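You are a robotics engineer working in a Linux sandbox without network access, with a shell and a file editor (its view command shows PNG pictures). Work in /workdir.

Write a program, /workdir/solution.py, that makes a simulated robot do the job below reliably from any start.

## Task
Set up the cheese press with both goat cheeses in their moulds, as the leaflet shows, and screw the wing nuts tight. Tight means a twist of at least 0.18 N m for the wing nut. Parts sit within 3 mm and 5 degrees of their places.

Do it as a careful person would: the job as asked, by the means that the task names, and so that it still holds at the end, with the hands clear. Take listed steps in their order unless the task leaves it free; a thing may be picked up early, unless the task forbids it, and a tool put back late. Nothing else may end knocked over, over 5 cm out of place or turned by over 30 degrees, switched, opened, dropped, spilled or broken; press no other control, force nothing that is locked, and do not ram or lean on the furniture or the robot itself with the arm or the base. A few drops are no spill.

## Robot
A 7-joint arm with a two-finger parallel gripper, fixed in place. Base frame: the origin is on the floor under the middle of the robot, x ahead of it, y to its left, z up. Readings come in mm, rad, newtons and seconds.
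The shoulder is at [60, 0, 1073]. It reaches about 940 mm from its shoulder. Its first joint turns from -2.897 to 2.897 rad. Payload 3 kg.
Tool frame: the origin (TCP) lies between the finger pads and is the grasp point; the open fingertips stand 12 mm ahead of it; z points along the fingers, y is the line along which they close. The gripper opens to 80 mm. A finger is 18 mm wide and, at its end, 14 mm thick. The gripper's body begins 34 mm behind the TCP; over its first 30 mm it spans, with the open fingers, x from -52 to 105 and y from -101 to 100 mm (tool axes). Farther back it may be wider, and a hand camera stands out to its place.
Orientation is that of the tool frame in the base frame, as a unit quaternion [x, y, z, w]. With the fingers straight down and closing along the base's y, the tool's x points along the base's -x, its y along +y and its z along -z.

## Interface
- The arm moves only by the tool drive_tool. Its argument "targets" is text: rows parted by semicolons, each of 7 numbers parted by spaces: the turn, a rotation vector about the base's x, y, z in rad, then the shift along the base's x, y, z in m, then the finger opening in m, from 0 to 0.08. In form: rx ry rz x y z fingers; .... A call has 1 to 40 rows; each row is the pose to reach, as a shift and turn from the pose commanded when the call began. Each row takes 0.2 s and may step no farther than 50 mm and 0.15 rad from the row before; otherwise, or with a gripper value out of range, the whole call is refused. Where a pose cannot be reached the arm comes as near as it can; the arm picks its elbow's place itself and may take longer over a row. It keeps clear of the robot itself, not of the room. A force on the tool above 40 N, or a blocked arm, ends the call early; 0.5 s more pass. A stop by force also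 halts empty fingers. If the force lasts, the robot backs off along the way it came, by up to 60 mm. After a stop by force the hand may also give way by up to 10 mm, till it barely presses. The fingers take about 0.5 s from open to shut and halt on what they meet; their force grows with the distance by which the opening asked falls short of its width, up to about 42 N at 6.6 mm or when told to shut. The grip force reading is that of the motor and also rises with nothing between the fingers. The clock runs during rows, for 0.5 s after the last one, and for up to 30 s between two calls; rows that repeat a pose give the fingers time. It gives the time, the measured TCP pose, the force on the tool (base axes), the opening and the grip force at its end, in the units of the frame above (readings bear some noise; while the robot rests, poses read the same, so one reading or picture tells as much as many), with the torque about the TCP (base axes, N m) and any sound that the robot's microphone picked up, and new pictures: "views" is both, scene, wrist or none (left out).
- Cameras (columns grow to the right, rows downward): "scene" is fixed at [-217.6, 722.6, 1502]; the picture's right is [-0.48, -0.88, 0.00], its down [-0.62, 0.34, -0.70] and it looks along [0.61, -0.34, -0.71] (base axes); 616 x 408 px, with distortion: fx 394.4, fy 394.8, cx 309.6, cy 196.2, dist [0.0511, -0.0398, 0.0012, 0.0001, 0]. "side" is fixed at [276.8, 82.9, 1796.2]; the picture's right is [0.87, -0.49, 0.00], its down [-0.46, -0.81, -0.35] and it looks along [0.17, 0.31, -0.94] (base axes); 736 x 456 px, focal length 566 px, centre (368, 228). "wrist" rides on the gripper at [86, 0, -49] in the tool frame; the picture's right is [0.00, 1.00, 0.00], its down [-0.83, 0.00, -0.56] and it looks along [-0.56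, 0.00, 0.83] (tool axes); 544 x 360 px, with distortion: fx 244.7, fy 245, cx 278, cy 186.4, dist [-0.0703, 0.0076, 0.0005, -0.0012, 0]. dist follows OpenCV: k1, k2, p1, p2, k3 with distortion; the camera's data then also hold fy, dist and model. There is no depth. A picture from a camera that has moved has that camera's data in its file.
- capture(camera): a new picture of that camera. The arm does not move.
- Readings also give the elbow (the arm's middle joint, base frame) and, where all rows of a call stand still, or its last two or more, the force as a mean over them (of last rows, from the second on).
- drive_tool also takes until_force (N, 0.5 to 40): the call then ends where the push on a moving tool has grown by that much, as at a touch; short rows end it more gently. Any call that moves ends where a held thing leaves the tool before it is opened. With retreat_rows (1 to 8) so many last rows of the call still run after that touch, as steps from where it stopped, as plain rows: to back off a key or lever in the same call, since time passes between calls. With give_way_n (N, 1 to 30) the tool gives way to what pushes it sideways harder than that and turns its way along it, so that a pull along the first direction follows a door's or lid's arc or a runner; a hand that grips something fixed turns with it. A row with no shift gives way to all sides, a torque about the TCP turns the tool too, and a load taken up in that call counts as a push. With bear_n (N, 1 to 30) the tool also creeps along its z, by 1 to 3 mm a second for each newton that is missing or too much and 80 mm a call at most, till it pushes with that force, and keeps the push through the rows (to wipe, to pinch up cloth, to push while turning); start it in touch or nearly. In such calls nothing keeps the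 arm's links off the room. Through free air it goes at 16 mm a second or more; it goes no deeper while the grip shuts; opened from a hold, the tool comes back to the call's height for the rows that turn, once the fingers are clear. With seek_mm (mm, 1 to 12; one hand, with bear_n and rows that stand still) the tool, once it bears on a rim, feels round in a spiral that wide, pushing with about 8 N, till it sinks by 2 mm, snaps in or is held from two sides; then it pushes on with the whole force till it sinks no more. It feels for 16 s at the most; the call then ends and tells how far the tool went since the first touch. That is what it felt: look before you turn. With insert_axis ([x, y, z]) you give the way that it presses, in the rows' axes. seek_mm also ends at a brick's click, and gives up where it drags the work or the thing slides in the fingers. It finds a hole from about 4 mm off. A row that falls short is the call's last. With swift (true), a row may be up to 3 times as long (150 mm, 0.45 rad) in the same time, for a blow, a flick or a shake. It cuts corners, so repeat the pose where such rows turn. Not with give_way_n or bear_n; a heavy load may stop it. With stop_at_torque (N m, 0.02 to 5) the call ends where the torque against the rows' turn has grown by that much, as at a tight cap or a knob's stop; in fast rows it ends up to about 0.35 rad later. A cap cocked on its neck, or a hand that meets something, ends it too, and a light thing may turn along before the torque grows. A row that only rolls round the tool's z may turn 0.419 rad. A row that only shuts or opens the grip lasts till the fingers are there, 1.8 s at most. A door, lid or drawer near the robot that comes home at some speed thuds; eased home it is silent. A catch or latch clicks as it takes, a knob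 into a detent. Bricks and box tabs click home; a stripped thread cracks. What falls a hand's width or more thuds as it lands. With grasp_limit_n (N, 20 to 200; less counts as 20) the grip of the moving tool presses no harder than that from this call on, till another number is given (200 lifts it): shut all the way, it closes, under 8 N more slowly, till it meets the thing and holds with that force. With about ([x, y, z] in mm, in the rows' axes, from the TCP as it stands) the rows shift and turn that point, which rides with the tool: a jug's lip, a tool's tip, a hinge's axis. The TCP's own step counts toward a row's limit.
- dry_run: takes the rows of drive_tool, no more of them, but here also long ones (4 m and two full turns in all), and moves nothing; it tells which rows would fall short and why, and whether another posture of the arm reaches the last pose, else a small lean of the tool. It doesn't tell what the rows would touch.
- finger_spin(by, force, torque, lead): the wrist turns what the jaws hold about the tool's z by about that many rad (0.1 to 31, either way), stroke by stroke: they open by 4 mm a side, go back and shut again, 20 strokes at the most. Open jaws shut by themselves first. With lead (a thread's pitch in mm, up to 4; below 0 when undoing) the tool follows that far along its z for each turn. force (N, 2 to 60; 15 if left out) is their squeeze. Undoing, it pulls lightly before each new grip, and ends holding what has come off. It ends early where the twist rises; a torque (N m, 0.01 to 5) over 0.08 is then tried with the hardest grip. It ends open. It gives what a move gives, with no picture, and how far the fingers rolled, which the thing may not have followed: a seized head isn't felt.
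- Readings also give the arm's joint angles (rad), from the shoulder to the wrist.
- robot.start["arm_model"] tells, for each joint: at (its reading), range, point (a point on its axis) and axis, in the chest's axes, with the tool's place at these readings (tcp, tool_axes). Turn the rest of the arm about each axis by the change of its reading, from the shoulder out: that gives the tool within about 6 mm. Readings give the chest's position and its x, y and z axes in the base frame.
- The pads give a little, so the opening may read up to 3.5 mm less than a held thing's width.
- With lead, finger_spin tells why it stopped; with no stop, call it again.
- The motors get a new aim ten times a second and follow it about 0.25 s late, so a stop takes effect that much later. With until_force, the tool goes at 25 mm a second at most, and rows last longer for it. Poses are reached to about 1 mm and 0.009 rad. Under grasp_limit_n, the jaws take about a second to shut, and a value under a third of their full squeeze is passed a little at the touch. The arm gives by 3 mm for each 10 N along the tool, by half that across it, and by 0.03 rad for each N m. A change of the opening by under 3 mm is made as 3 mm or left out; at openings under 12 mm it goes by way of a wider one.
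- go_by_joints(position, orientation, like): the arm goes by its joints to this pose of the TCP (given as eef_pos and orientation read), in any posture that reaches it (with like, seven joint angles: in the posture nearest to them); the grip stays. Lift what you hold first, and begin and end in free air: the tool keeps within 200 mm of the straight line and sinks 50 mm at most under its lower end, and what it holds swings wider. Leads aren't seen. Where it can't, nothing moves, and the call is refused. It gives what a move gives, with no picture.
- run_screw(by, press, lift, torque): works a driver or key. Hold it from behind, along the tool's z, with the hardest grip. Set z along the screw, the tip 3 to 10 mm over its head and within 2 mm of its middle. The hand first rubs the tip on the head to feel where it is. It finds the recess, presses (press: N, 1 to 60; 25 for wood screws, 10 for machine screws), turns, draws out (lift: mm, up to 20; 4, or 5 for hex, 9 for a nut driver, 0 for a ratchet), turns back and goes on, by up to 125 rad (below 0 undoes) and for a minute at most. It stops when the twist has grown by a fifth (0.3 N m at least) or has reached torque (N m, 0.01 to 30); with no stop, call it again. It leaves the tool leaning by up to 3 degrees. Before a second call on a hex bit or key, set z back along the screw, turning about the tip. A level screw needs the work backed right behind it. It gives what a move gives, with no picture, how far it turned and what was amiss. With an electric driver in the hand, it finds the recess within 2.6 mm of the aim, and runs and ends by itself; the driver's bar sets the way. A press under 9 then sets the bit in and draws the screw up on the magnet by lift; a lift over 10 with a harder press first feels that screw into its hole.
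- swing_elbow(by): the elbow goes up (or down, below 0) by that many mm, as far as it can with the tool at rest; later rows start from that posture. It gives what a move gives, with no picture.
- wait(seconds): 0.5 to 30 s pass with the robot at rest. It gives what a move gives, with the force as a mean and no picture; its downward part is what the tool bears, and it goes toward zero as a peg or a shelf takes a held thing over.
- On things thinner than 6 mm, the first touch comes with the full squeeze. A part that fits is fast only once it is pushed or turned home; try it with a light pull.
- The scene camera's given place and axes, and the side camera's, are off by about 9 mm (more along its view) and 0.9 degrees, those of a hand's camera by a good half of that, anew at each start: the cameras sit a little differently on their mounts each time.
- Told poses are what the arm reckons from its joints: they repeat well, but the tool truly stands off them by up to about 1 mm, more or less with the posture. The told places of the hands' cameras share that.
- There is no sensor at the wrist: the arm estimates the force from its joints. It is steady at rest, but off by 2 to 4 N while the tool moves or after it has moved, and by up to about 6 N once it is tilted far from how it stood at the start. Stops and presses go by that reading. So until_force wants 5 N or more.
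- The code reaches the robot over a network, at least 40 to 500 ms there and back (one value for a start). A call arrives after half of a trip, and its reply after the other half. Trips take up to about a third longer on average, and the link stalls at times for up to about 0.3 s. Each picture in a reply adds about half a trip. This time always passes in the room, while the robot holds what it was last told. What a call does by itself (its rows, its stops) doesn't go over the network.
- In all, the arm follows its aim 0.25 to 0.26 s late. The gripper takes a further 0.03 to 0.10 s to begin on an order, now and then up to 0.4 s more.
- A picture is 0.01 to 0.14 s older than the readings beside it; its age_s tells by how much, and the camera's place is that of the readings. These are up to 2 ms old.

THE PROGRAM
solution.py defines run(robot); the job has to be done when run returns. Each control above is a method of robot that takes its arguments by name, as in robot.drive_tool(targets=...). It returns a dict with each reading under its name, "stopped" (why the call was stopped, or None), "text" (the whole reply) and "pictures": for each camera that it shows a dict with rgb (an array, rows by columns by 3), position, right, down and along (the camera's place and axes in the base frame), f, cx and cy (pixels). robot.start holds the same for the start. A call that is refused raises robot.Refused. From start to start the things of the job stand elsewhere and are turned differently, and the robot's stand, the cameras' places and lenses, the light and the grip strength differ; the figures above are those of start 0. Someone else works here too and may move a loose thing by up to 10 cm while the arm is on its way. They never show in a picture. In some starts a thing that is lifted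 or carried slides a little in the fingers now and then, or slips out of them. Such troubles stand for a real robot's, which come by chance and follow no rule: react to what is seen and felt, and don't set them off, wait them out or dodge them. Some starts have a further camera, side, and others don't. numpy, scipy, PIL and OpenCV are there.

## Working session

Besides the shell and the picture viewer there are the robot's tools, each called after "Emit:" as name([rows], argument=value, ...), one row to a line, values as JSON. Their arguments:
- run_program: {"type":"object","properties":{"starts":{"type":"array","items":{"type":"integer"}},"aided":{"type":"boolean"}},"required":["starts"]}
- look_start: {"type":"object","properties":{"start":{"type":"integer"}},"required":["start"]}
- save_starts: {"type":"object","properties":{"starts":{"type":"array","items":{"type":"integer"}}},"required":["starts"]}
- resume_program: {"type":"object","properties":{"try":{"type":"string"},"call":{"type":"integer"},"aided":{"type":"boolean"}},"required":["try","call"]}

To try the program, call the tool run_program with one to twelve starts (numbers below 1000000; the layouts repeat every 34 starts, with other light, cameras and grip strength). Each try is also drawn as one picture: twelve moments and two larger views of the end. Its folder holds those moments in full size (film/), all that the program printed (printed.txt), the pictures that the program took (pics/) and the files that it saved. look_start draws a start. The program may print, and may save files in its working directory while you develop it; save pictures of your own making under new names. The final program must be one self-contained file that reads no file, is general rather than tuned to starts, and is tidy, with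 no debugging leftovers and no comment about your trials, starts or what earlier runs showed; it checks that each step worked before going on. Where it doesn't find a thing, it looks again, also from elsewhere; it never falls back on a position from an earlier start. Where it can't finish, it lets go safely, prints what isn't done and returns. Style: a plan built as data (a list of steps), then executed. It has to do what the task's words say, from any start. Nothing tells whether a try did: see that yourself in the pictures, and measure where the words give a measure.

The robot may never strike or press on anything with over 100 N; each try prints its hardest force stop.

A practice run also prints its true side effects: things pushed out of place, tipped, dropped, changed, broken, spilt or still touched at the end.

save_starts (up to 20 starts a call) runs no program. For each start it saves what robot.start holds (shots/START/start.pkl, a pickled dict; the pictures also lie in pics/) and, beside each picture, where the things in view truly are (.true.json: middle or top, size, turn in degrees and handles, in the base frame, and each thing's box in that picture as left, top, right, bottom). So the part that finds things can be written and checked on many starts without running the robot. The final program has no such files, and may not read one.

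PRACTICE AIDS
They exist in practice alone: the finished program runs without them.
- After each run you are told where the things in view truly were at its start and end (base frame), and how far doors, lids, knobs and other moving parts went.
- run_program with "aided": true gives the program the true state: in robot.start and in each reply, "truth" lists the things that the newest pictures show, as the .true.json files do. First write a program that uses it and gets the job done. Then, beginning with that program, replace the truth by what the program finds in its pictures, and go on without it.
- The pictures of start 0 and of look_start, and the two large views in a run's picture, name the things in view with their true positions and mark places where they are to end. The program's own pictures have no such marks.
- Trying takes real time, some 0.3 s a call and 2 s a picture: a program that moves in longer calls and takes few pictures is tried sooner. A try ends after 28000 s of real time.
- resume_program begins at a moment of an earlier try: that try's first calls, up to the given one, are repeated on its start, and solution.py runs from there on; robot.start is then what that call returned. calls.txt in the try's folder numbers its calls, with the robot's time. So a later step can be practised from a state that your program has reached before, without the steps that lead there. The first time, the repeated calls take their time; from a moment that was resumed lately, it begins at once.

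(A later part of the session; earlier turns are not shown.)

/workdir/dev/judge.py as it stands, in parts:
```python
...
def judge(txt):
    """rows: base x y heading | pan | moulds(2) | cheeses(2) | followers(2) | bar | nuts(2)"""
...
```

Emit:
run_program(starts=[236,237,238,239,240,241,242,243,244,245,246,247])

```text
start 236: the program ran to its end; ended at 926 s after 297 calls; force stops 0; side effects: none; picture: runs/071_start236/film.png
truly, at the start (base frame, mm): cheese press base middle [594.0, -123.0, 802.0], turned -90.0 degrees; whey pan middle [511.0, 199.0, 756.0], turned 96.0 degrees; cheese mould middle [659.0, 263.0, 775.0], turned 24.0 degrees; fresh goat cheese middle [556.0, -340.0, 765.0], turned -90.0 degrees; wooden follower middle [632.0, -305.0, 768.0], turned 53.0 degrees; cheese mould middle [655.0, 74.0, 775.0], turned -23.0 degrees; fresh goat cheese middle [556.0, -430.0, 765.0], turned -90.0 degrees; wooden follower middle [639.0, -430.0, 768.0], turned -90.0 degrees; pressure bar middle [772.0, 208.0, 754.0], turned 70.0 degrees; wing nut middle [737.0, -303.0, 757.0], turned -132.0 degrees; wing nut middle [707.0, -403.0, 757.0], turned 26.0 degrees; curd board middle [631.0, -385.0, 744.0], turned -90.0 degrees
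truly, at the end (base frame, mm): cheese press base middle [594.0, -123.0, 802.0], turned -91.0 degrees; whey pan middle [595.0, -123.0, 764.0], turned -90.0 degrees; cheese mould middle [595.0, -165.0, 786.0], turned -94.0 degrees; fresh goat cheese middle [596.0, -80.0, 780.0], turned 23.0 degrees; wooden follower middle [596.0, -80.0, 817.0], turned -11.0 degrees; cheese mould middle [595.0, -81.0, 786.0], turned -20.0 degrees; fresh goat cheese middle [594.0, -165.0, 780.0], turned -88.0 degrees; wooden follower middle [595.0, -166.0, 817.0], turned 56.0 degrees; pressure bar middle [594.0, -123.0, 844.0], turned 89.0 degrees; wing nut middle [593.0, -225.0, 862.0], turned 126.0 degrees; wing nut middle [595.0, -21.0, 864.0], turned 119.0 degrees; cheese press leaflet middle [893.0, -146.0, 873.0], turned -90.0 degrees; mould board middle [641.0, 155.0, 748.0], turned -90.0 degrees; curd board middle [631.0, -385.0, 744.0], turned -90.0 degrees
The nut took a twist of 0.45 N m.
The nut took a twist of 0.43 N m.
The press is set up and both nuts are tight.

start 237: the program ran to its end; ended at 1020 s after 363 calls; force stops 0; side effects: none; picture: runs/071_start237/film.png
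truly, at the start (base frame, mm): cheese press base middle [552.0, 373.0, 802.0], turned -53.0 degrees; whey pan middle [301.0, 522.0, 757.0], turned 108.0 degrees; cheese mould middle [320.0, 712.0, 775.0], turned -47.0 degrees; fresh goat cheese middle [669.0, 188.0, 765.0], turned -45.0 degrees; wooden follower middle [705.0, 248.0, 768.0], turned -47.0 degrees; cheese mould middle [390.0, 599.0, 775.0], turned -36.0 degrees; fresh goat cheese middle [733.0, 124.0, 765.0], turned -45.0 degrees; wooden follower middle [880.0, 181.0, 765.0], turned 7.0 degrees; pressure bar middle [425.0, 743.0, 758.0], turned 147.0 degrees; wing nut middle [749.0, 353.0, 749.0], turned 56.0 degrees; wing nut middle [773.0, 309.0, 757.0], turned 85.0 degrees; curd board middle [754.0, 209.0, 744.0], turned -45.0 degrees
truly, at the end (base frame, mm): cheese press base middle [551.0, 372.0, 802.0], turned -52.0 degrees; whey pan middle [552.0, 372.0, 764.0], turned 128.0 degrees; cheese mould middle [578.0, 340.0, 786.0], turned -150.0 degrees; fresh goat cheese middle [525.0, 407.0, 780.0], turned 180.0 degrees; wooden follower middle [525.0, 407.0, 817.0], turned 179.0 degrees; cheese mould middle [526.0, 406.0, 786.0], turned -63.0 degrees; fresh goat cheese middle [577.0, 340.0, 780.0], turned -32.0 degrees; wooden follower middle [578.0, 340.0, 816.0], turned -111.0 degrees; pressure bar middle [552.0, 372.0, 843.0], turned -52.0 degrees; wing nut middle [614.0, 292.0, 862.0], turned 49.0 degrees; wing nut middle [489.0, 453.0, 863.0], turned 77.0 degrees; cheese press leaflet middle [754.0, 570.0, 873.0], turned -45.0 degrees; mould board middle [378.0, 616.0, 748.0], turned -45.0 degrees; curd board middle [754.0, 209.0, 744.0], turned -45.0 degrees
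Trying to lay the bar over the rods: the bar has slipped in the fingers.
Looking for the bar again.
Moving the bar to where it can be taken.
Looking for the bar again.
The nut stuck 3 mm above its place.
The nut took a twist of 0.42 N m.
The nut took a twist of 0.42 N m.
The press is set up and both nuts are tight.

start 238: the program ran to its end; ended at 1179 s after 374 calls; force stops 0; side effects: none; picture: runs/071_start238/film.png
truly, at the start (base frame, mm): cheese press base middle [511.0, 395.0, 802.0], turned -42.0 degrees; whey pan middle [197.0, 634.0, 757.0], turned -74.0 degrees; cheese mould middle [337.0, 665.0, 775.0], turned -127.0 degrees; fresh goat cheese middle [634.0, 223.0, 765.0], turned -45.0 degrees; wooden follower middle [827.0, 294.0, 768.0], turned 76.0 degrees; cheese mould middle [412.0, 576.0, 775.0], turned -87.0 degrees; fresh goat cheese middle [697.0, 160.0, 765.0], turned -45.0 degrees; wooden follower middle [745.0, 351.0, 768.0], turned 27.0 degrees; pressure bar middle [411.0, 701.0, 763.0], turned -45.0 degrees; wing nut middle [692.0, 285.0, 757.0], turned 172.0 degrees; wing nut middle [742.0, 114.0, 749.0], turned 64.0 degrees
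truly, at the end (base frame, mm): cheese press base middle [510.0, 394.0, 802.0], turned -42.0 degrees; whey pan middle [510.0, 394.0, 764.0], turned -42.0 degrees; cheese mould middle [542.0, 365.0, 786.0], turned 22.0 degrees; fresh goat cheese middle [479.0, 422.0, 780.0], turned 119.0 degrees; wooden follower middle [543.0, 366.0, 817.0], turned -26.0 degrees; cheese mould middle [480.0, 423.0, 786.0], turned -159.0 degrees; fresh goat cheese middle [541.0, 367.0, 780.0], turned -66.0 degrees; wooden follower middle [480.0, 422.0, 817.0], turned -163.0 degrees; pressure bar middle [511.0, 394.0, 844.0], turned -42.0 degrees; wing nut middle [586.0, 326.0, 862.0], turned -32.0 degrees; wing nut middle [434.0, 462.0, 863.0], turned 144.0 degrees; cheese press leaflet middle [749.0, 605.0, 873.0], turned -47.0 degrees; mould board middle [344.0, 634.0, 748.0], turned -45.0 degrees; curd board middle [718.0, 244.0, 744.0], turned -45.0 degrees
Trying to set the pan on the base: the hand was stopped on its way (stopped in row 4: the held thing left the tool; the commanded pose is now the measured one).
Looking for the pan again.
Trying to set a wing nut on the right rod: the hand was stopped on its way (stopped in row 4: the held thing left the tool; the commanded pose is now the measured one).
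Looking for the nut again.
The nut took a twist of 0.42 N m.
The nut took a twist of 0.47 N m.
The press is set up and both nuts are tight.

start 239: the program ran to its end; ended at 836 s after 307 calls; force stops 0; side effects: none; picture: runs/071_start239/film.png
truly, at the start (base frame, mm): cheese press base middle [553.0, -189.0, 802.0], turned -94.0 degrees; whey pan middle [463.0, 56.0, 757.0], turned -68.0 degrees; cheese mould middle [625.0, 131.0, 775.0], turned -174.0 degrees; fresh goat cheese middle [671.0, -462.0, 765.0], turned -125.0 degrees; wooden follower middle [573.0, -413.0, 768.0], turned 108.0 degrees; cheese mould middle [484.0, 198.0, 775.0], turned 24.0 degrees; fresh goat cheese middle [506.0, -480.0, 765.0], turned -90.0 degrees; wooden follower middle [589.0, -480.0, 768.0], turned -90.0 degrees; pressure bar middle [684.0, 96.0, 763.0], turned -93.0 degrees; wing nut middle [694.0, -333.0, 749.0], turned -63.0 degrees; wing nut middle [697.0, -535.0, 749.0], turned 159.0 degrees; mould board middle [589.0, 101.0, 748.0], turned -93.0 degrees
truly, at the end (base frame, mm): cheese press base middle [553.0, -189.0, 802.0], turned -94.0 degrees; whey pan middle [553.0, -190.0, 764.0], turned 86.0 degrees; cheese mould middle [550.0, -231.0, 786.0], turned -72.0 degrees; fresh goat cheese middle [549.0, -229.0, 780.0], turned -49.0 degrees; wooden follower middle [558.0, -147.0, 817.0], turned 49.0 degrees; cheese mould middle [557.0, -147.0, 786.0], turned 126.0 degrees; fresh goat cheese middle [556.0, -146.0, 780.0], turned -70.0 degrees; wooden follower middle [551.0, -231.0, 816.0], turned 113.0 degrees; pressure bar middle [553.0, -189.0, 843.0], turned -94.0 degrees; wing nut middle [560.0, -87.0, 863.0], turned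 -8.0 degrees; wing nut middle [545.0, -291.0, 862.0], turned 30.0 degrees; cheese press leaflet middle [843.0, -195.0, 873.0], turned -89.0 degrees; curd board middle [581.0, -434.0, 744.0], turned -90.0 degrees; mould board middle [589.0, 101.0, 748.0], turned -93.0 degrees
The nut took a twist of 0.45 N m.
The nut took a twist of 0.42 N m.
The press is set up and both nuts are tight.

start 240: the program ran to its end; ended at 989 s after 354 calls; force stops 0; side effects: none; picture: runs/071_start240/film.png
truly, at the start (base frame, mm): cheese press base middle [573.0, 319.0, 802.0], turned -45.0 degrees; whey pan middle [304.0, 486.0, 756.0], turned 165.0 degrees; cheese mould middle [341.0, 667.0, 775.0], turned 171.0 degrees; fresh goat cheese middle [704.0, 153.0, 765.0], turned -45.0 degrees; wooden follower middle [763.0, 212.0, 768.0], turned -45.0 degrees; cheese mould middle [430.0, 588.0, 775.0], turned 43.0 degrees; fresh goat cheese middle [776.0, 6.0, 761.0], turned 119.0 degrees; wooden follower middle [817.0, 175.0, 768.0], turned -126.0 degrees; pressure bar middle [453.0, 662.0, 763.0], turned -44.0 degrees; wing nut middle [747.0, 316.0, 749.0], turned -13.0 degrees; wing nut middle [904.0, 169.0, 757.0], turned 35.0 degrees; curd board middle [789.0, 174.0, 744.0], turned -45.0 degrees
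truly, at the end (base frame, mm): cheese press base middle [573.0, 319.0, 802.0], turned -45.0 degrees; whey pan middle [574.0, 319.0, 764.0], turned 135.0 degrees; cheese mould middle [603.0, 290.0, 786.0], turned -161.0 degrees; fresh goat cheese middle [544.0, 348.0, 780.0], turned 128.0 degrees; wooden follower middle [545.0, 349.0, 817.0], turned 131.0 degrees; cheese mould middle [544.0, 349.0, 786.0], turned -72.0 degrees; fresh goat cheese middle [602.0, 289.0, 780.0], turned -166.0 degrees; wooden follower middle [603.0, 290.0, 817.0], turned -31.0 degrees; pressure bar middle [573.0, 319.0, 844.0], turned -45.0 degrees; wing nut middle [501.0, 391.0, 863.0], turned -26.0 degrees; wing nut middle [645.0, 247.0, 863.0], turned -83.0 degrees; cheese press leaflet middle [803.0, 541.0, 873.0], turned -46.0 degrees; curd board middle [789.0, 174.0, 744.0], turned -45.0 degrees; mould board middle [388.0, 594.0, 748.0], turned -44.0 degrees
Trying to stand the left mould in the pan: the hand was stopped on its way (stopped in row 22: the held thing left the tool; the commanded pose is now the measured one).
Trying to stand the right mould in the pan: the hand was stopped on its way (stopped in row 14: the held thing left the tool; the commanded pose is now the measured one).
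Looking for the mould again.
The nut took a twist of 0.53 N m.
The nut took a twist of 0.43 N m.
The press is set up and both nuts are tight.

start 241: the program ran to its end; ended at 998 s after 318 calls; force stops 0; side effects: none; picture: runs/071_start241/film.png
truly, at the start (base frame, mm): cheese press base middle [581.0, -30.0, 802.0], turned -90.0 degrees; whey pan middle [527.0, 183.0, 757.0], turned -3.0 degrees; cheese mould middle [523.0, 327.0, 775.0], turned -103.0 degrees; fresh goat cheese middle [556.0, -240.0, 765.0], turned -90.0 degrees; wooden follower middle [618.0, -207.0, 768.0], turned 2.0 degrees; cheese mould middle [623.0, 352.0, 775.0], turned -69.0 degrees; fresh goat cheese middle [556.0, -330.0, 765.0], turned -90.0 degrees; wooden follower middle [630.0, -393.0, 765.0], turned -176.0 degrees; pressure bar middle [672.0, 155.0, 755.0], turned -93.0 degrees; wing nut middle [699.0, -308.0, 757.0], turned -175.0 degrees; wing nut middle [760.0, -191.0, 749.0], turned 81.0 degrees; mould board middle [641.0, 255.0, 748.0], turned -90.0 degrees
truly, at the end (base frame, mm): cheese press base middle [581.0, -30.0, 802.0], turned -90.0 degrees; whey pan middle [580.0, -30.0, 764.0], turned 90.0 degrees; cheese mould middle [581.0, 12.0, 786.0], turned 164.0 degrees; fresh goat cheese middle [580.0, 12.0, 780.0], turned 177.0 degrees; wooden follower middle [581.0, 12.0, 817.0], turned -49.0 degrees; cheese mould middle [581.0, -73.0, 786.0], turned 168.0 degrees; fresh goat cheese middle [580.0, -74.0, 780.0], turned 77.0 degrees; wooden follower middle [582.0, -74.0, 817.0], turned -147.0 degrees; pressure bar middle [581.0, -30.0, 844.0], turned -90.0 degrees; wing nut middle [580.0, 72.0, 864.0], turned 76.0 degrees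; wing nut middle [581.0, -132.0, 862.0], turned 180.0 degrees; cheese press leaflet middle [896.0, -18.0, 873.0], turned -91.0 degrees; mould board middle [641.0, 255.0, 748.0], turned -90.0 degrees; curd board middle [631.0, -285.0, 744.0], turned -90.0 degrees
The nut took a twist of 0.42 N m.
The nut took a twist of 0.44 N m.
The press is set up and both nuts are tight.

start 242: the program ran to its end; ended at 960 s after 334 calls; force stops 0; side effects: none; picture: runs/071_start242/film.png
truly, at the start (base frame, mm): cheese press base middle [602.0, -189.0, 802.0], turned -90.0 degrees; whey pan middle [550.0, 201.0, 757.0], turned -66.0 degrees; cheese mould middle [675.0, 222.0, 775.0], turned 86.0 degrees; fresh goat cheese middle [735.0, -513.0, 765.0], turned -98.0 degrees; wooden follower middle [654.0, -397.0, 768.0], turned -91.0 degrees; cheese mould middle [582.0, 41.0, 775.0], turned -109.0 degrees; fresh goat cheese middle [569.0, -486.0, 765.0], turned -91.0 degrees; wooden follower middle [661.0, -469.0, 768.0], turned 30.0 degrees; pressure bar middle [743.0, 56.0, 763.0], turned 92.0 degrees; wing nut middle [739.0, -395.0, 757.0], turned -16.0 degrees; wing nut middle [609.0, -551.0, 749.0], turned -81.0 degrees
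truly, at the end (base frame, mm): cheese press base middle [601.0, -189.0, 802.0], turned -90.0 degrees; whey pan middle [602.0, -188.0, 764.0], turned 90.0 degrees; cheese mould middle [602.0, -230.0, 786.0], turned -28.0 degrees; fresh goat cheese middle [600.0, -231.0, 780.0], turned 163.0 degrees; wooden follower middle [601.0, -147.0, 817.0], turned -76.0 degrees; cheese mould middle [601.0, -146.0, 786.0], turned -109.0 degrees; fresh goat cheese middle [601.0, -147.0, 780.0], turned -54.0 degrees; wooden follower middle [601.0, -231.0, 816.0], turned 37.0 degrees; pressure bar middle [602.0, -189.0, 843.0], turned -90.0 degrees; wing nut middle [602.0, -87.0, 863.0], turned -79.0 degrees; wing nut middle [601.0, -291.0, 862.0], turned 58.0 degrees; cheese press leaflet middle [903.0, -169.0, 873.0], turned -86.0 degrees; curd board middle [645.0, -442.0, 744.0], turned -91.0 degrees; mould board middle [645.0, 108.0, 748.0], turned -89.0 degrees
The nut took a twist of 0.42 N m.
The nut took a twist of 0.42 N m.
The press is set up and both nuts are tight.

start 243: the program ran to its end; ended at 1017 s after 372 calls; force stops 0; side effects: none; picture: runs/071_start243/film.png
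truly, at the start (base frame, mm): cheese press base middle [588.0, -75.0, 802.0], turned -91.0 degrees; whey pan middle [541.0, 239.0, 757.0], turned -104.0 degrees; cheese mould middle [671.0, 292.0, 775.0], turned 151.0 degrees; fresh goat cheese middle [556.0, -290.0, 765.0], turned -90.0 degrees; wooden follower middle [649.0, -241.0, 768.0], turned -101.0 degrees; cheese mould middle [528.0, 98.0, 775.0], turned -79.0 degrees; fresh goat cheese middle [556.0, -380.0, 765.0], turned -90.0 degrees; wooden follower middle [638.0, -448.0, 764.0], turned 81.0 degrees; pressure bar middle [736.0, 205.0, 763.0], turned -90.0 degrees; wing nut middle [684.0, -363.0, 757.0], turned -122.0 degrees; wing nut middle [758.0, -437.0, 749.0], turned 144.0 degrees; curd board middle [631.0, -335.0, 744.0], turned -90.0 degrees; mould board middle [641.0, 205.0, 748.0], turned -90.0 degrees
truly, at the end (base frame, mm): cheese press base middle [589.0, -75.0, 802.0], turned -91.0 degrees; whey pan middle [589.0, -75.0, 764.0], turned -91.0 degrees; cheese mould middle [590.0, -33.0, 786.0], turned 16.0 degrees; fresh goat cheese middle [590.0, -35.0, 780.0], turned -72.0 degrees; wooden follower middle [590.0, -33.0, 817.0], turned -154.0 degrees; cheese mould middle [588.0, -117.0, 786.0], turned 37.0 degrees; fresh goat cheese middle [587.0, -118.0, 780.0], turned 16.0 degrees; wooden follower middle [588.0, -117.0, 817.0], turned 101.0 degrees; pressure bar middle [589.0, -76.0, 844.0], turned -91.0 degrees; wing nut middle [590.0, 27.0, 864.0], turned 90.0 degrees; wing nut middle [587.0, -177.0, 862.0], turned 142.0 degrees; cheese press leaflet middle [899.0, -94.0, 873.0], turned -91.0 degrees; mould board middle [641.0, 205.0, 748.0], turned -90.0 degrees; curd board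 middle [633.0, -337.0, 744.0], turned -90.0 degrees
Trying to stand the left mould in the pan: the hand was stopped on its way (stopped in row 6: the held thing left the tool; the commanded pose is now the measured one).
Looking for the mould again.
Trying to put a cheese into the right mould: the hand was stopped on its way (stopped in row 5: the held thing left the tool; the commanded pose is now the measured one).
Looking for the cheese again.
Trying to set a wing nut on the right rod: the nut did not come up as it was held.
Looking for the nut again.
Trying to set a wing nut on the right rod: the hand was stopped on its way (stopped in row 14: the held thing left the tool; the commanded pose is now the measured one).
Looking for the nut again.
The nut took a twist of 0.48 N m.
The nut took a twist of 0.45 N m.
The press is set up and both nuts are tight.

start 244: the program ran to its end; ended at 1237 s after 381 calls; force stops 0; side effects: none; picture: runs/071_start244/film.png
truly, at the start (base frame, mm): cheese press base middle [585.0, 325.0, 802.0], turned -44.0 degrees; whey pan middle [286.0, 506.0, 756.0], turned 174.0 degrees; cheese mould middle [350.0, 667.0, 775.0], turned 58.0 degrees; fresh goat cheese middle [766.0, 194.0, 765.0], turned 38.0 degrees; wooden follower middle [930.0, 166.0, 766.0], turned 56.0 degrees; cheese mould middle [519.0, 502.0, 775.0], turned -31.0 degrees; fresh goat cheese middle [768.0, 89.0, 765.0], turned -45.0 degrees; wooden follower middle [868.0, 121.0, 768.0], turned -17.0 degrees; pressure bar middle [481.0, 630.0, 763.0], turned -45.0 degrees; wing nut middle [801.0, 299.0, 757.0], turned 124.0 degrees; wing nut middle [722.0, 258.0, 750.0], turned -146.0 degrees; mould board middle [414.0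, 563.0, 748.0], turned -45.0 degrees
truly, at the end (base frame, mm): cheese press base middle [585.0, 325.0, 802.0], turned -44.0 degrees; whey pan middle [585.0, 325.0, 764.0], turned 136.0 degrees; cheese mould middle [615.0, 296.0, 786.0], turned 83.0 degrees; fresh goat cheese middle [615.0, 296.0, 780.0], turned -13.0 degrees; wooden follower middle [615.0, 296.0, 817.0], turned -61.0 degrees; cheese mould middle [555.0, 355.0, 786.0], turned -72.0 degrees; fresh goat cheese middle [554.0, 354.0, 780.0], turned -127.0 degrees; wooden follower middle [554.0, 354.0, 817.0], turned 168.0 degrees; pressure bar middle [585.0, 326.0, 844.0], turned 136.0 degrees; wing nut middle [658.0, 253.0, 862.0], turned -91.0 degrees; wing nut middle [512.0, 396.0, 863.0], turned 44.0 degrees; curd board middle [789.0, 177.0, 744.0], turned -44.0 degrees; cheese press leaflet middle [750.0, 574.0, 873.0], turned -47.0 degrees; mould board middle [414.0, 563.0, 748.0], turned -45.0 degrees
Moving the nut to where it can be taken.
Moving the nut to where it can be taken.
The nut took a twist of 0.54 N m.
The nut took a twist of 0.42 N m.
The press is set up and both nuts are tight.

start 245: the program ran to its end; ended at 997 s after 340 calls; force stops 0; side effects: none; picture: runs/071_start245/film.png
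truly, at the start (base frame, mm): cheese press base middle [597.0, -85.0, 802.0], turned -94.0 degrees; whey pan middle [533.0, 202.0, 757.0], turned 79.0 degrees; cheese mould middle [657.0, 302.0, 775.0], turned 82.0 degrees; fresh goat cheese middle [618.0, -332.0, 765.0], turned -101.0 degrees; wooden follower middle [724.0, -223.0, 765.0], turned -94.0 degrees; cheese mould middle [658.0, 127.0, 775.0], turned 124.0 degrees; fresh goat cheese middle [754.0, -382.0, 763.0], turned -9.0 degrees; wooden follower middle [629.0, -422.0, 768.0], turned -141.0 degrees; pressure bar middle [736.0, 205.0, 763.0], turned -90.0 degrees; wing nut middle [713.0, -290.0, 760.0], turned -90.0 degrees; wing nut middle [753.0, -297.0, 750.0], turned -82.0 degrees; mould board middle [641.0, 205.0, 748.0], turned -90.0 degrees
truly, at the end (base frame, mm): cheese press base middle [597.0, -85.0, 802.0], turned -94.0 degrees; whey pan middle [598.0, -85.0, 764.0], turned 86.0 degrees; cheese mould middle [595.0, -128.0, 786.0], turned 40.0 degrees; fresh goat cheese middle [600.0, -43.0, 780.0], turned -73.0 degrees; wooden follower middle [601.0, -43.0, 817.0], turned -11.0 degrees; cheese mould middle [600.0, -43.0, 786.0], turned 56.0 degrees; fresh goat cheese middle [595.0, -128.0, 780.0], turned -101.0 degrees; wooden follower middle [595.0, -128.0, 817.0], turned 21.0 degrees; pressure bar middle [598.0, -85.0, 844.0], turned -94.0 degrees; wing nut middle [590.0, -187.0, 863.0], turned -136.0 degrees; wing nut middle [604.0, 17.0, 863.0], turned -55.0 degrees; cheese press leaflet middle [890.0, -62.0, 873.0], turned -88.0 degrees; mould board middle [641.0, 205.0, 748.0], turned -90.0 degrees; curd board middle [631.0, -335.0, 744.0], turned -90.0 degrees
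Trying to set a wing nut on the left rod: the hand was stopped on its way (stopped in row 5: the held thing left the tool; the commanded pose is now the measured one).
Looking for the nut again.
The nut took a twist of 0.42 N m.
The nut took a twist of 0.44 N m.
The press is set up and both nuts are tight.

start 246: the program ran to its end; ended at 1306 s after 396 calls; force stops 0; side effects: none; picture: runs/071_start246/film.png
truly, at the start (base frame, mm): cheese press base middle [536.0, 363.0, 802.0], turned -44.0 degrees; whey pan middle [227.0, 559.0, 756.0], turned -25.0 degrees; cheese mould middle [287.0, 704.0, 774.0], turned 48.0 degrees; fresh goat cheese middle [669.0, 188.0, 765.0], turned -45.0 degrees; wooden follower middle [696.0, 280.0, 768.0], turned 28.0 degrees; cheese mould middle [430.0, 572.0, 775.0], turned -45.0 degrees; fresh goat cheese middle [733.0, 125.0, 765.0], turned -45.0 degrees; wooden follower middle [822.0, 188.0, 768.0], turned -160.0 degrees; pressure bar middle [489.0, 618.0, 763.0], turned -39.0 degrees; wing nut middle [796.0, 345.0, 750.0], turned 161.0 degrees; wing nut middle [850.0, 258.0, 757.0], turned -159.0 degrees
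truly, at the end (base frame, mm): cheese press base middle [536.0, 363.0, 802.0], turned -44.0 degrees; whey pan middle [536.0, 363.0, 764.0], turned -44.0 degrees; cheese mould middle [566.0, 334.0, 786.0], turned 70.0 degrees; fresh goat cheese middle [505.0, 392.0, 780.0], turned 164.0 degrees; wooden follower middle [506.0, 391.0, 817.0], turned -13.0 degrees; cheese mould middle [506.0, 392.0, 786.0], turned -80.0 degrees; fresh goat cheese middle [566.0, 333.0, 780.0], turned 76.0 degrees; wooden follower middle [568.0, 334.0, 817.0], turned -8.0 degrees; pressure bar middle [536.0, 363.0, 844.0], turned 136.0 degrees; wing nut middle [610.0, 293.0, 863.0], turned 134.0 degrees; wing nut middle [463.0, 434.0, 863.0], turned -72.0 degrees; cheese press leaflet middle [756.0, 569.0, 873.0], turned -45.0 degrees; mould board middle [379.0, 598.0, 748.0], turned -45.0 degrees; curd board middle [754.0, 210.0, 744.0], turned -45.0 degrees
Looking for the mould again.
Moving the nut to where it can be taken.
Trying to set a wing nut on the left rod: the hand was stopped on its way (stopped in row 9: the held thing left the tool; the commanded pose is now the measured one).
Looking for the nut again.
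Trying to set a wing nut on the left rod: the nut did not come up as it was held.
Looking for the nut again.
Trying to set a wing nut on the left rod: the nut can't be put down as it now sits in the fingers.
Looking for the nut again.
The nut took a twist of 0.54 N m.
The nut took a twist of 0.43 N m.
The press is set up and both nuts are tight.

start 247: the program ran to its end; ended at 1013 s after 342 calls; force stops 0; side effects: none; picture: runs/071_start247/film.png
truly, at the start (base frame, mm): cheese press base middle [594.0, -94.0, 802.0], turned -89.0 degrees; whey pan middle [527.0, 288.0, 757.0], turned 79.0 degrees; cheese mould middle [525.0, 104.0, 775.0], turned -133.0 degrees; fresh goat cheese middle [556.0, -290.0, 765.0], turned -90.0 degrees; wooden follower middle [639.0, -290.0, 768.0], turned -90.0 degrees; cheese mould middle [647.0, 334.0, 775.0], turned -156.0 degrees; fresh goat cheese middle [705.0, -303.0, 765.0], turned -78.0 degrees; wooden follower middle [628.0, -393.0, 768.0], turned 83.0 degrees; pressure bar middle [770.0, 262.0, 758.0], turned 105.0 degrees; wing nut middle [729.0, -442.0, 749.0], turned -1.0 degrees; wing nut middle [519.0, -439.0, 749.0], turned -150.0 degrees; curd board middle [631.0, -335.0, 744.0], turned -90.0 degrees
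truly, at the end (base frame, mm): cheese press base middle [594.0, -94.0, 802.0], turned -89.0 degrees; whey pan middle [594.0, -95.0, 764.0], turned 91.0 degrees; cheese mould middle [594.0, -52.0, 786.0], turned 64.0 degrees; fresh goat cheese middle [595.0, -52.0, 780.0], turned 87.0 degrees; wooden follower middle [595.0, -52.0, 817.0], turned -157.0 degrees; cheese mould middle [595.0, -136.0, 786.0], turned -126.0 degrees; fresh goat cheese middle [594.0, -136.0, 780.0], turned -88.0 degrees; wooden follower middle [595.0, -137.0, 816.0], turned -136.0 degrees; pressure bar middle [594.0, -95.0, 843.0], turned 90.0 degrees; wing nut middle [595.0, -196.0, 862.0], turned 36.0 degrees; wing nut middle [593.0, 8.0, 863.0], turned -93.0 degrees; cheese press leaflet middle [909.0, -90.0, 873.0], turned -93.0 degrees; curd board middle [631.0, -335.0, 744.0], turned -90.0 degrees; mould board middle [641.0, 205.0, 748.0], turned -90.0 degrees
The nut took a twist of 0.42 N m.
The nut took a twist of 0.43 N m.
The press is set up and both nuts are tight.
```

```bash
cd /workdir; cmp solution.py tmp/solution_071.py && echo "same as tested"; cat dev/judge.py; python3 - <<'E'
import sys; sys.path.insert(0,'/workdir/dev')
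from judge import judge
for l in """236: 594 -123 -91 595 -123 595 -165 595 -81 596 -80 594 -165 596 -80 595 -166 594 -123 593 -225 595 -21
237: 551 372 -52 552 372 578 340 526 406 525 407 577 340 525 407 578 340 552 372 614 292 489 453
238: 510 394 -42 510 394 542 365 480 423 479 422 541 367 543 366 480 422 511 394 586 326 434 462
239: 553 -189 -94 553 -190 550 -231 557 -147 549 -229 556 -146 558 -147 551 -231 553 -189 560 -87 545 -291
240: 573 319 -45 574 319 603 290 544 349 544 348 602 289 545 349 603 290 573 319 501 391 645 247
241: 581 -30 -90 580 -30 581 12 581 -73 580 12 580 -74 581 12 582 -74 581 -30 580 72 581 -132
242: 601 -189 -90 602 -188 602 -230 601 -146 600 -231 601 -147 601 -147 601 -231 602 -189 602 -87 601 -291
243: 589 -75 -91 589 -75 590 -33 588 -117 590 -35 587 -118 590 -33 588 -117 589 -76 590 27 587 -177
244: 585 325 -44 585 325 615 296 555 355 615 296 554 354 615 296 554 354 585 326 658 253 512 396
245: 597 -85 -94 598 -85 595 -128 600 -43 600 -43 595 -128 601 -43 595 -128 598 -85 590 -187 604 17
246: 536 363 -44 536 363 566 334 506 392 505 392 566 333 506 391 568 334 536 363 610 293 463 434
247: 594 -94 -89 594 -95 594 -52 595 -136 595 -52 594 -136 595 -52 595 -137 594 -95 595 -196 593 8""".splitlines(): judge(l)
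E
ls runs/071_start236 runs/071_start236/film; awk 'length>120' solution.py | wc -l; grep -nE "open\(|pickle|truth|json|/workdir|import " solution.py; grep -nE "#" solution.py | grep -v -- "-----" | cut -c1-170
```

```text
same as tested
import numpy as np,sys
def judge(txt):
    """rows: base x y heading | pan | moulds(2) | cheeses(2) | followers(2) | bar | nuts(2)"""
    R=[]
    for line in txt.strip().splitlines():
        name,rest=line.split(':'); v=np.array(rest.split(),float); a=np.radians(v[2]); P=v[3:].reshape(-1,2)
        b=(v[:2]+P[-1]+P[-2])/3
        u=np.array([np.cos(a),np.sin(a)]); n=P[-1]-P[-2]; n/=np.linalg.norm(n); n*=np.sign(n@u); u=(u+2*n)/np.linalg.norm(u+2*n); w=np.array([-u[1],u[0]])
        E=np.array([min([[(p-b)@u-s,(p-b)@w] for s in (0,42,-42,102,-102)],key=np.linalg.norm) for p in P]); R.append(E)
        print(name,'max %.1f'%np.linalg.norm(E,axis=1).max(),np.round(np.linalg.norm(E,axis=1),1))
    R=np.array(R)
    for k,s in dict(pan=[0],mould=[1,2],cheese=[3,4],follower=[5,6],bar=[7]).items():
        e=R[:,s].reshape(-1,2); print(k,'mean',e.mean(0).round(2),'sd',e.std(0).round(2))
    return R
236 max 1.8 [1.  1.5 0.5 1.8 0.5 1.8 1.8 0.  0.3 0.3]
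pan mean [-0.01  1.  ] sd [0. 0.]
mould mean [-0.01  1.  ] sd [0.   0.52]
cheese mean [-0.51  0.99] sd [0.51 0.47]
follower mean [-0.02  1.5 ] sd [1.   0.03]
bar mean [0. 0.] sd [0. 0.]
237 max 1.6 [0.7 1.2 0.7 1.6 0.8 1.6 1.2 0.7 0.2 0.3]
pan mean [0.67 0.32] sd [0. 0.]
mould mean [-0.12  0.94] sd [0.01 0.26]
cheese mean [-1.13  0.45] sd [0.41 0.05]
follower mean [-0.82  0.85] sd [0.71 0.34]
bar mean [0.67 0.32] sd [0. 0.]
238 max 1.7 [0.  1.2 1.6 0.3 1.1 1.7 1.3 1.  0.1 0.1]
pan mean [0. 0.] sd [0. 0.]
mould mean [0.74 0.67] sd [0.44 0.9 ]
cheese mean [-0.33  0.37] sd [0.56 0.22]
follower mean [1.12 1.  ] sd [0.15 0.18]
bar mean [0.74 0.67] sd [0. 0.]
239 max 2.3 [1.1 0.4 1.3 2.  1.2 2.3 1.4 0.3 0.3 0.4]
pan mean [0.97 0.4 ] sd [0. 0.]
mould mean [-0.06  0.83] sd [0.14 0.46]
cheese mean [-1.48 -0.27] sd [0.36 0.5 ]
follower mean [-0.13  1.83] sd [0.14 0.46]
bar mean [-0.02  0.33] sd [0. 0.]
240 max 1.7 [1.  0.8 0.8 1.  0.8 1.7 0.8 0.  0.2 0.2]
pan mean [0.71 0.71] sd [0. 0.]
mould mean [0.   0.71] sd [0.28 0.  ]
cheese mean [ 0.35 -0.35] sd [0.63 0.35]
follower mean [0.35 1.06] sd [0.63 0.35]
bar mean [0. 0.] sd [0. 0.]
241 max 2.3 [0.7 0.5 1.  0.5 2.2 0.5 2.3 0.3 0.3 0. ]
pan mean [-0.   -0.67] sd [0. 0.]
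mould mean [0.5  0.33] sd [0.5  0.14]
cheese mean [ 1.   -0.67] sd [1.   0.14]
follower mean [1.   0.83] sd [1.   0.36]
bar mean [0.   0.33] sd [0. 0.]
242 max 1.3 [1.2 1.3 1.1 1.2 0.5 0.5 0.2 0.7 0.3 0. ]
pan mean [-1.    0.66] sd [0. 0.]
mould mean [-1.    0.16] sd [0.   0.64]
cheese mean [ 0.   -0.83] sd [0.   0.36]
follower mean [ 0.   -0.33] sd [0.   0.14]
bar mean [-0.    0.67] sd [0. 0.]
243 max 2.1 [0.3 0.7 0.  2.1 1.4 0.7 0.  1.1 0.3 0.1]
pan mean [-0.01  0.33] sd [0. 0.]
mould mean [-0.01  0.33] sd [0.01 0.34]
cheese mean [ 1.5  -0.14] sd [0.48 0.85]
follower mean [-0.01  0.33] sd [0.01 0.34]
bar mean [0.99 0.35] sd [0. 0.]
244 max 1.3 [0.3 0.7 1.  0.7 0.9 0.7 0.9 1.3 0.5 0.1]
pan mean [-0.23  0.24] sd [0. 0.]
mould mean [-0.58  0.6 ] sd [0.07 0.18]
cheese mean [-0.59 -0.11] sd [0.08 0.52]
follower mean [-0.59 -0.11] sd [0.08 0.52]
bar mean [-0.93  0.95] sd [0. 0.]
245 max 1.4 [1.  1.4 0.1 0.1 1.4 1.1 1.4 1.  0.2 0.2]
pan mean [-0.07  1.  ] sd [0. 0.]
mould mean [0.46 0.53] sd [0.57 0.43]
cheese mean [0.46 0.53] sd [0.57 0.43]
follower mean [0.43 1.03] sd [0.61 0.06]
bar mean [-0.07  1.  ] sd [0. 0.]
246 max 1.4 [0.5 0.7 0.4 1.1 1.4 1.4 1.4 0.5 0.4 0.2]
pan mean [-0.01 -0.47] sd [0. 0.]
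mould mean [-0.01 -0.47] sd [0.27 0.12]
cheese mean [-0.02 -1.18] sd [0.43 0.13]
follower mean [ 1.06 -0.14] sd [0.1  0.94]
bar mean [-0.01 -0.47] sd [0. 0.]
247 max 1.5 [1.  0.5 0.5 1.5 0.5 1.5 1.1 1.  0.3 0.3]
pan mean [ 1.   -0.01] sd [0. 0.]
mould mean [0.01 0.5 ] sd [0.   0.02]
cheese mean [0.01 0.5 ] sd [0.01 1.02]
follower mean [0.51 0.99] sd [0.5  0.53]
bar mean [ 1.   -0.01] sd [0. 0.]
runs/071_start236:
calls.txt
film
film.png
pics
printed.txt
solution.py

runs/071_start236/film:
00_0s.png
01_27s.png
02_84s.png
03_133s.png
04_172s.png
05_221s.png
06_282s.png
07_357s.png
08_443s.png
09_620s.png
10_766s.png
11_926s.png
0
6:from collections import Counter
7:from itertools import chain, islice, product
9:import cv2
10:import numpy as np
11:from scipy import ndimage
12:from scipy.spatial import ConvexHull
13:from scipy.spatial.transform import Rotation
168:TINT_AXES = np.array([[1, 0, -1], [0.56, -1, 0.44], [0, 1, 0]], np.float32)   # warmth, lack of green, lightness
391:NUT_ROLL, NUT_SLUMP = 17.8, 125.0    # how a nut lies: rolled onto one wing tip, or tilted onto both
678:        self.low[3] = 0.5   # short of a stretched elbow
850:# The forearm passes the wrist on one side: balls so far back from the wrist and so far along its hinge.
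981:    TABLE = (570, 330)    # how far beside and before the press things are sought
982:    # further pictures to take (zones around the press, the hand's yaw and lean), and whether to search them widely
1252:# the width of a round part where it is held, and the height of the fingertips over its foot
1368:    SHIFTS = [(0, 0), (0, 0), (-1.4, 0), (1.4, 0), (0, 1.4), (0, -1.4)]   # ahead of the hand, and along its jaws
1374:        self.left_at = {}           # the places where each part has been let go
1375:        self.shoved_from = []       # the places from which a part has been shoved
1376:        self.misses = Counter()     # how often each kind of part has missed its kind of goal since it last got there
1377:        self.askew = False          # whether the held part may sit in the fingers quite otherwise than in_hand tells
1704:    TIGHT = 0.42    # N m: enough over the 0.18 asked for to outweigh the noise of the arm's readings
1792:OFF_CENTRE = {"mould": 1.1, "cheese": 1.6}    # what passes; the follower's play comes on top of the mould's offset
```

View /workdir/runs/071_start246/film.png

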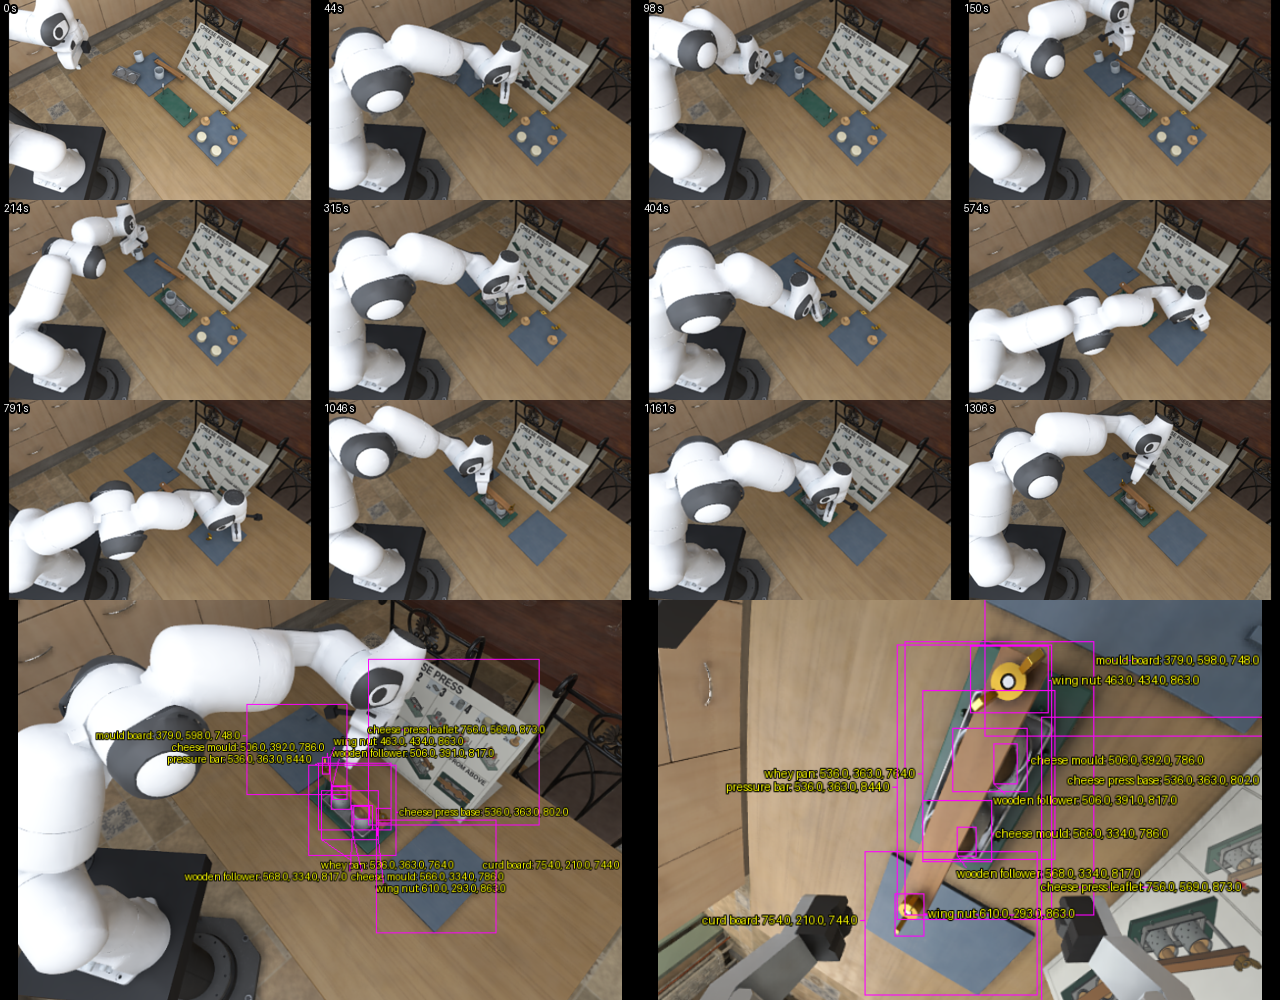

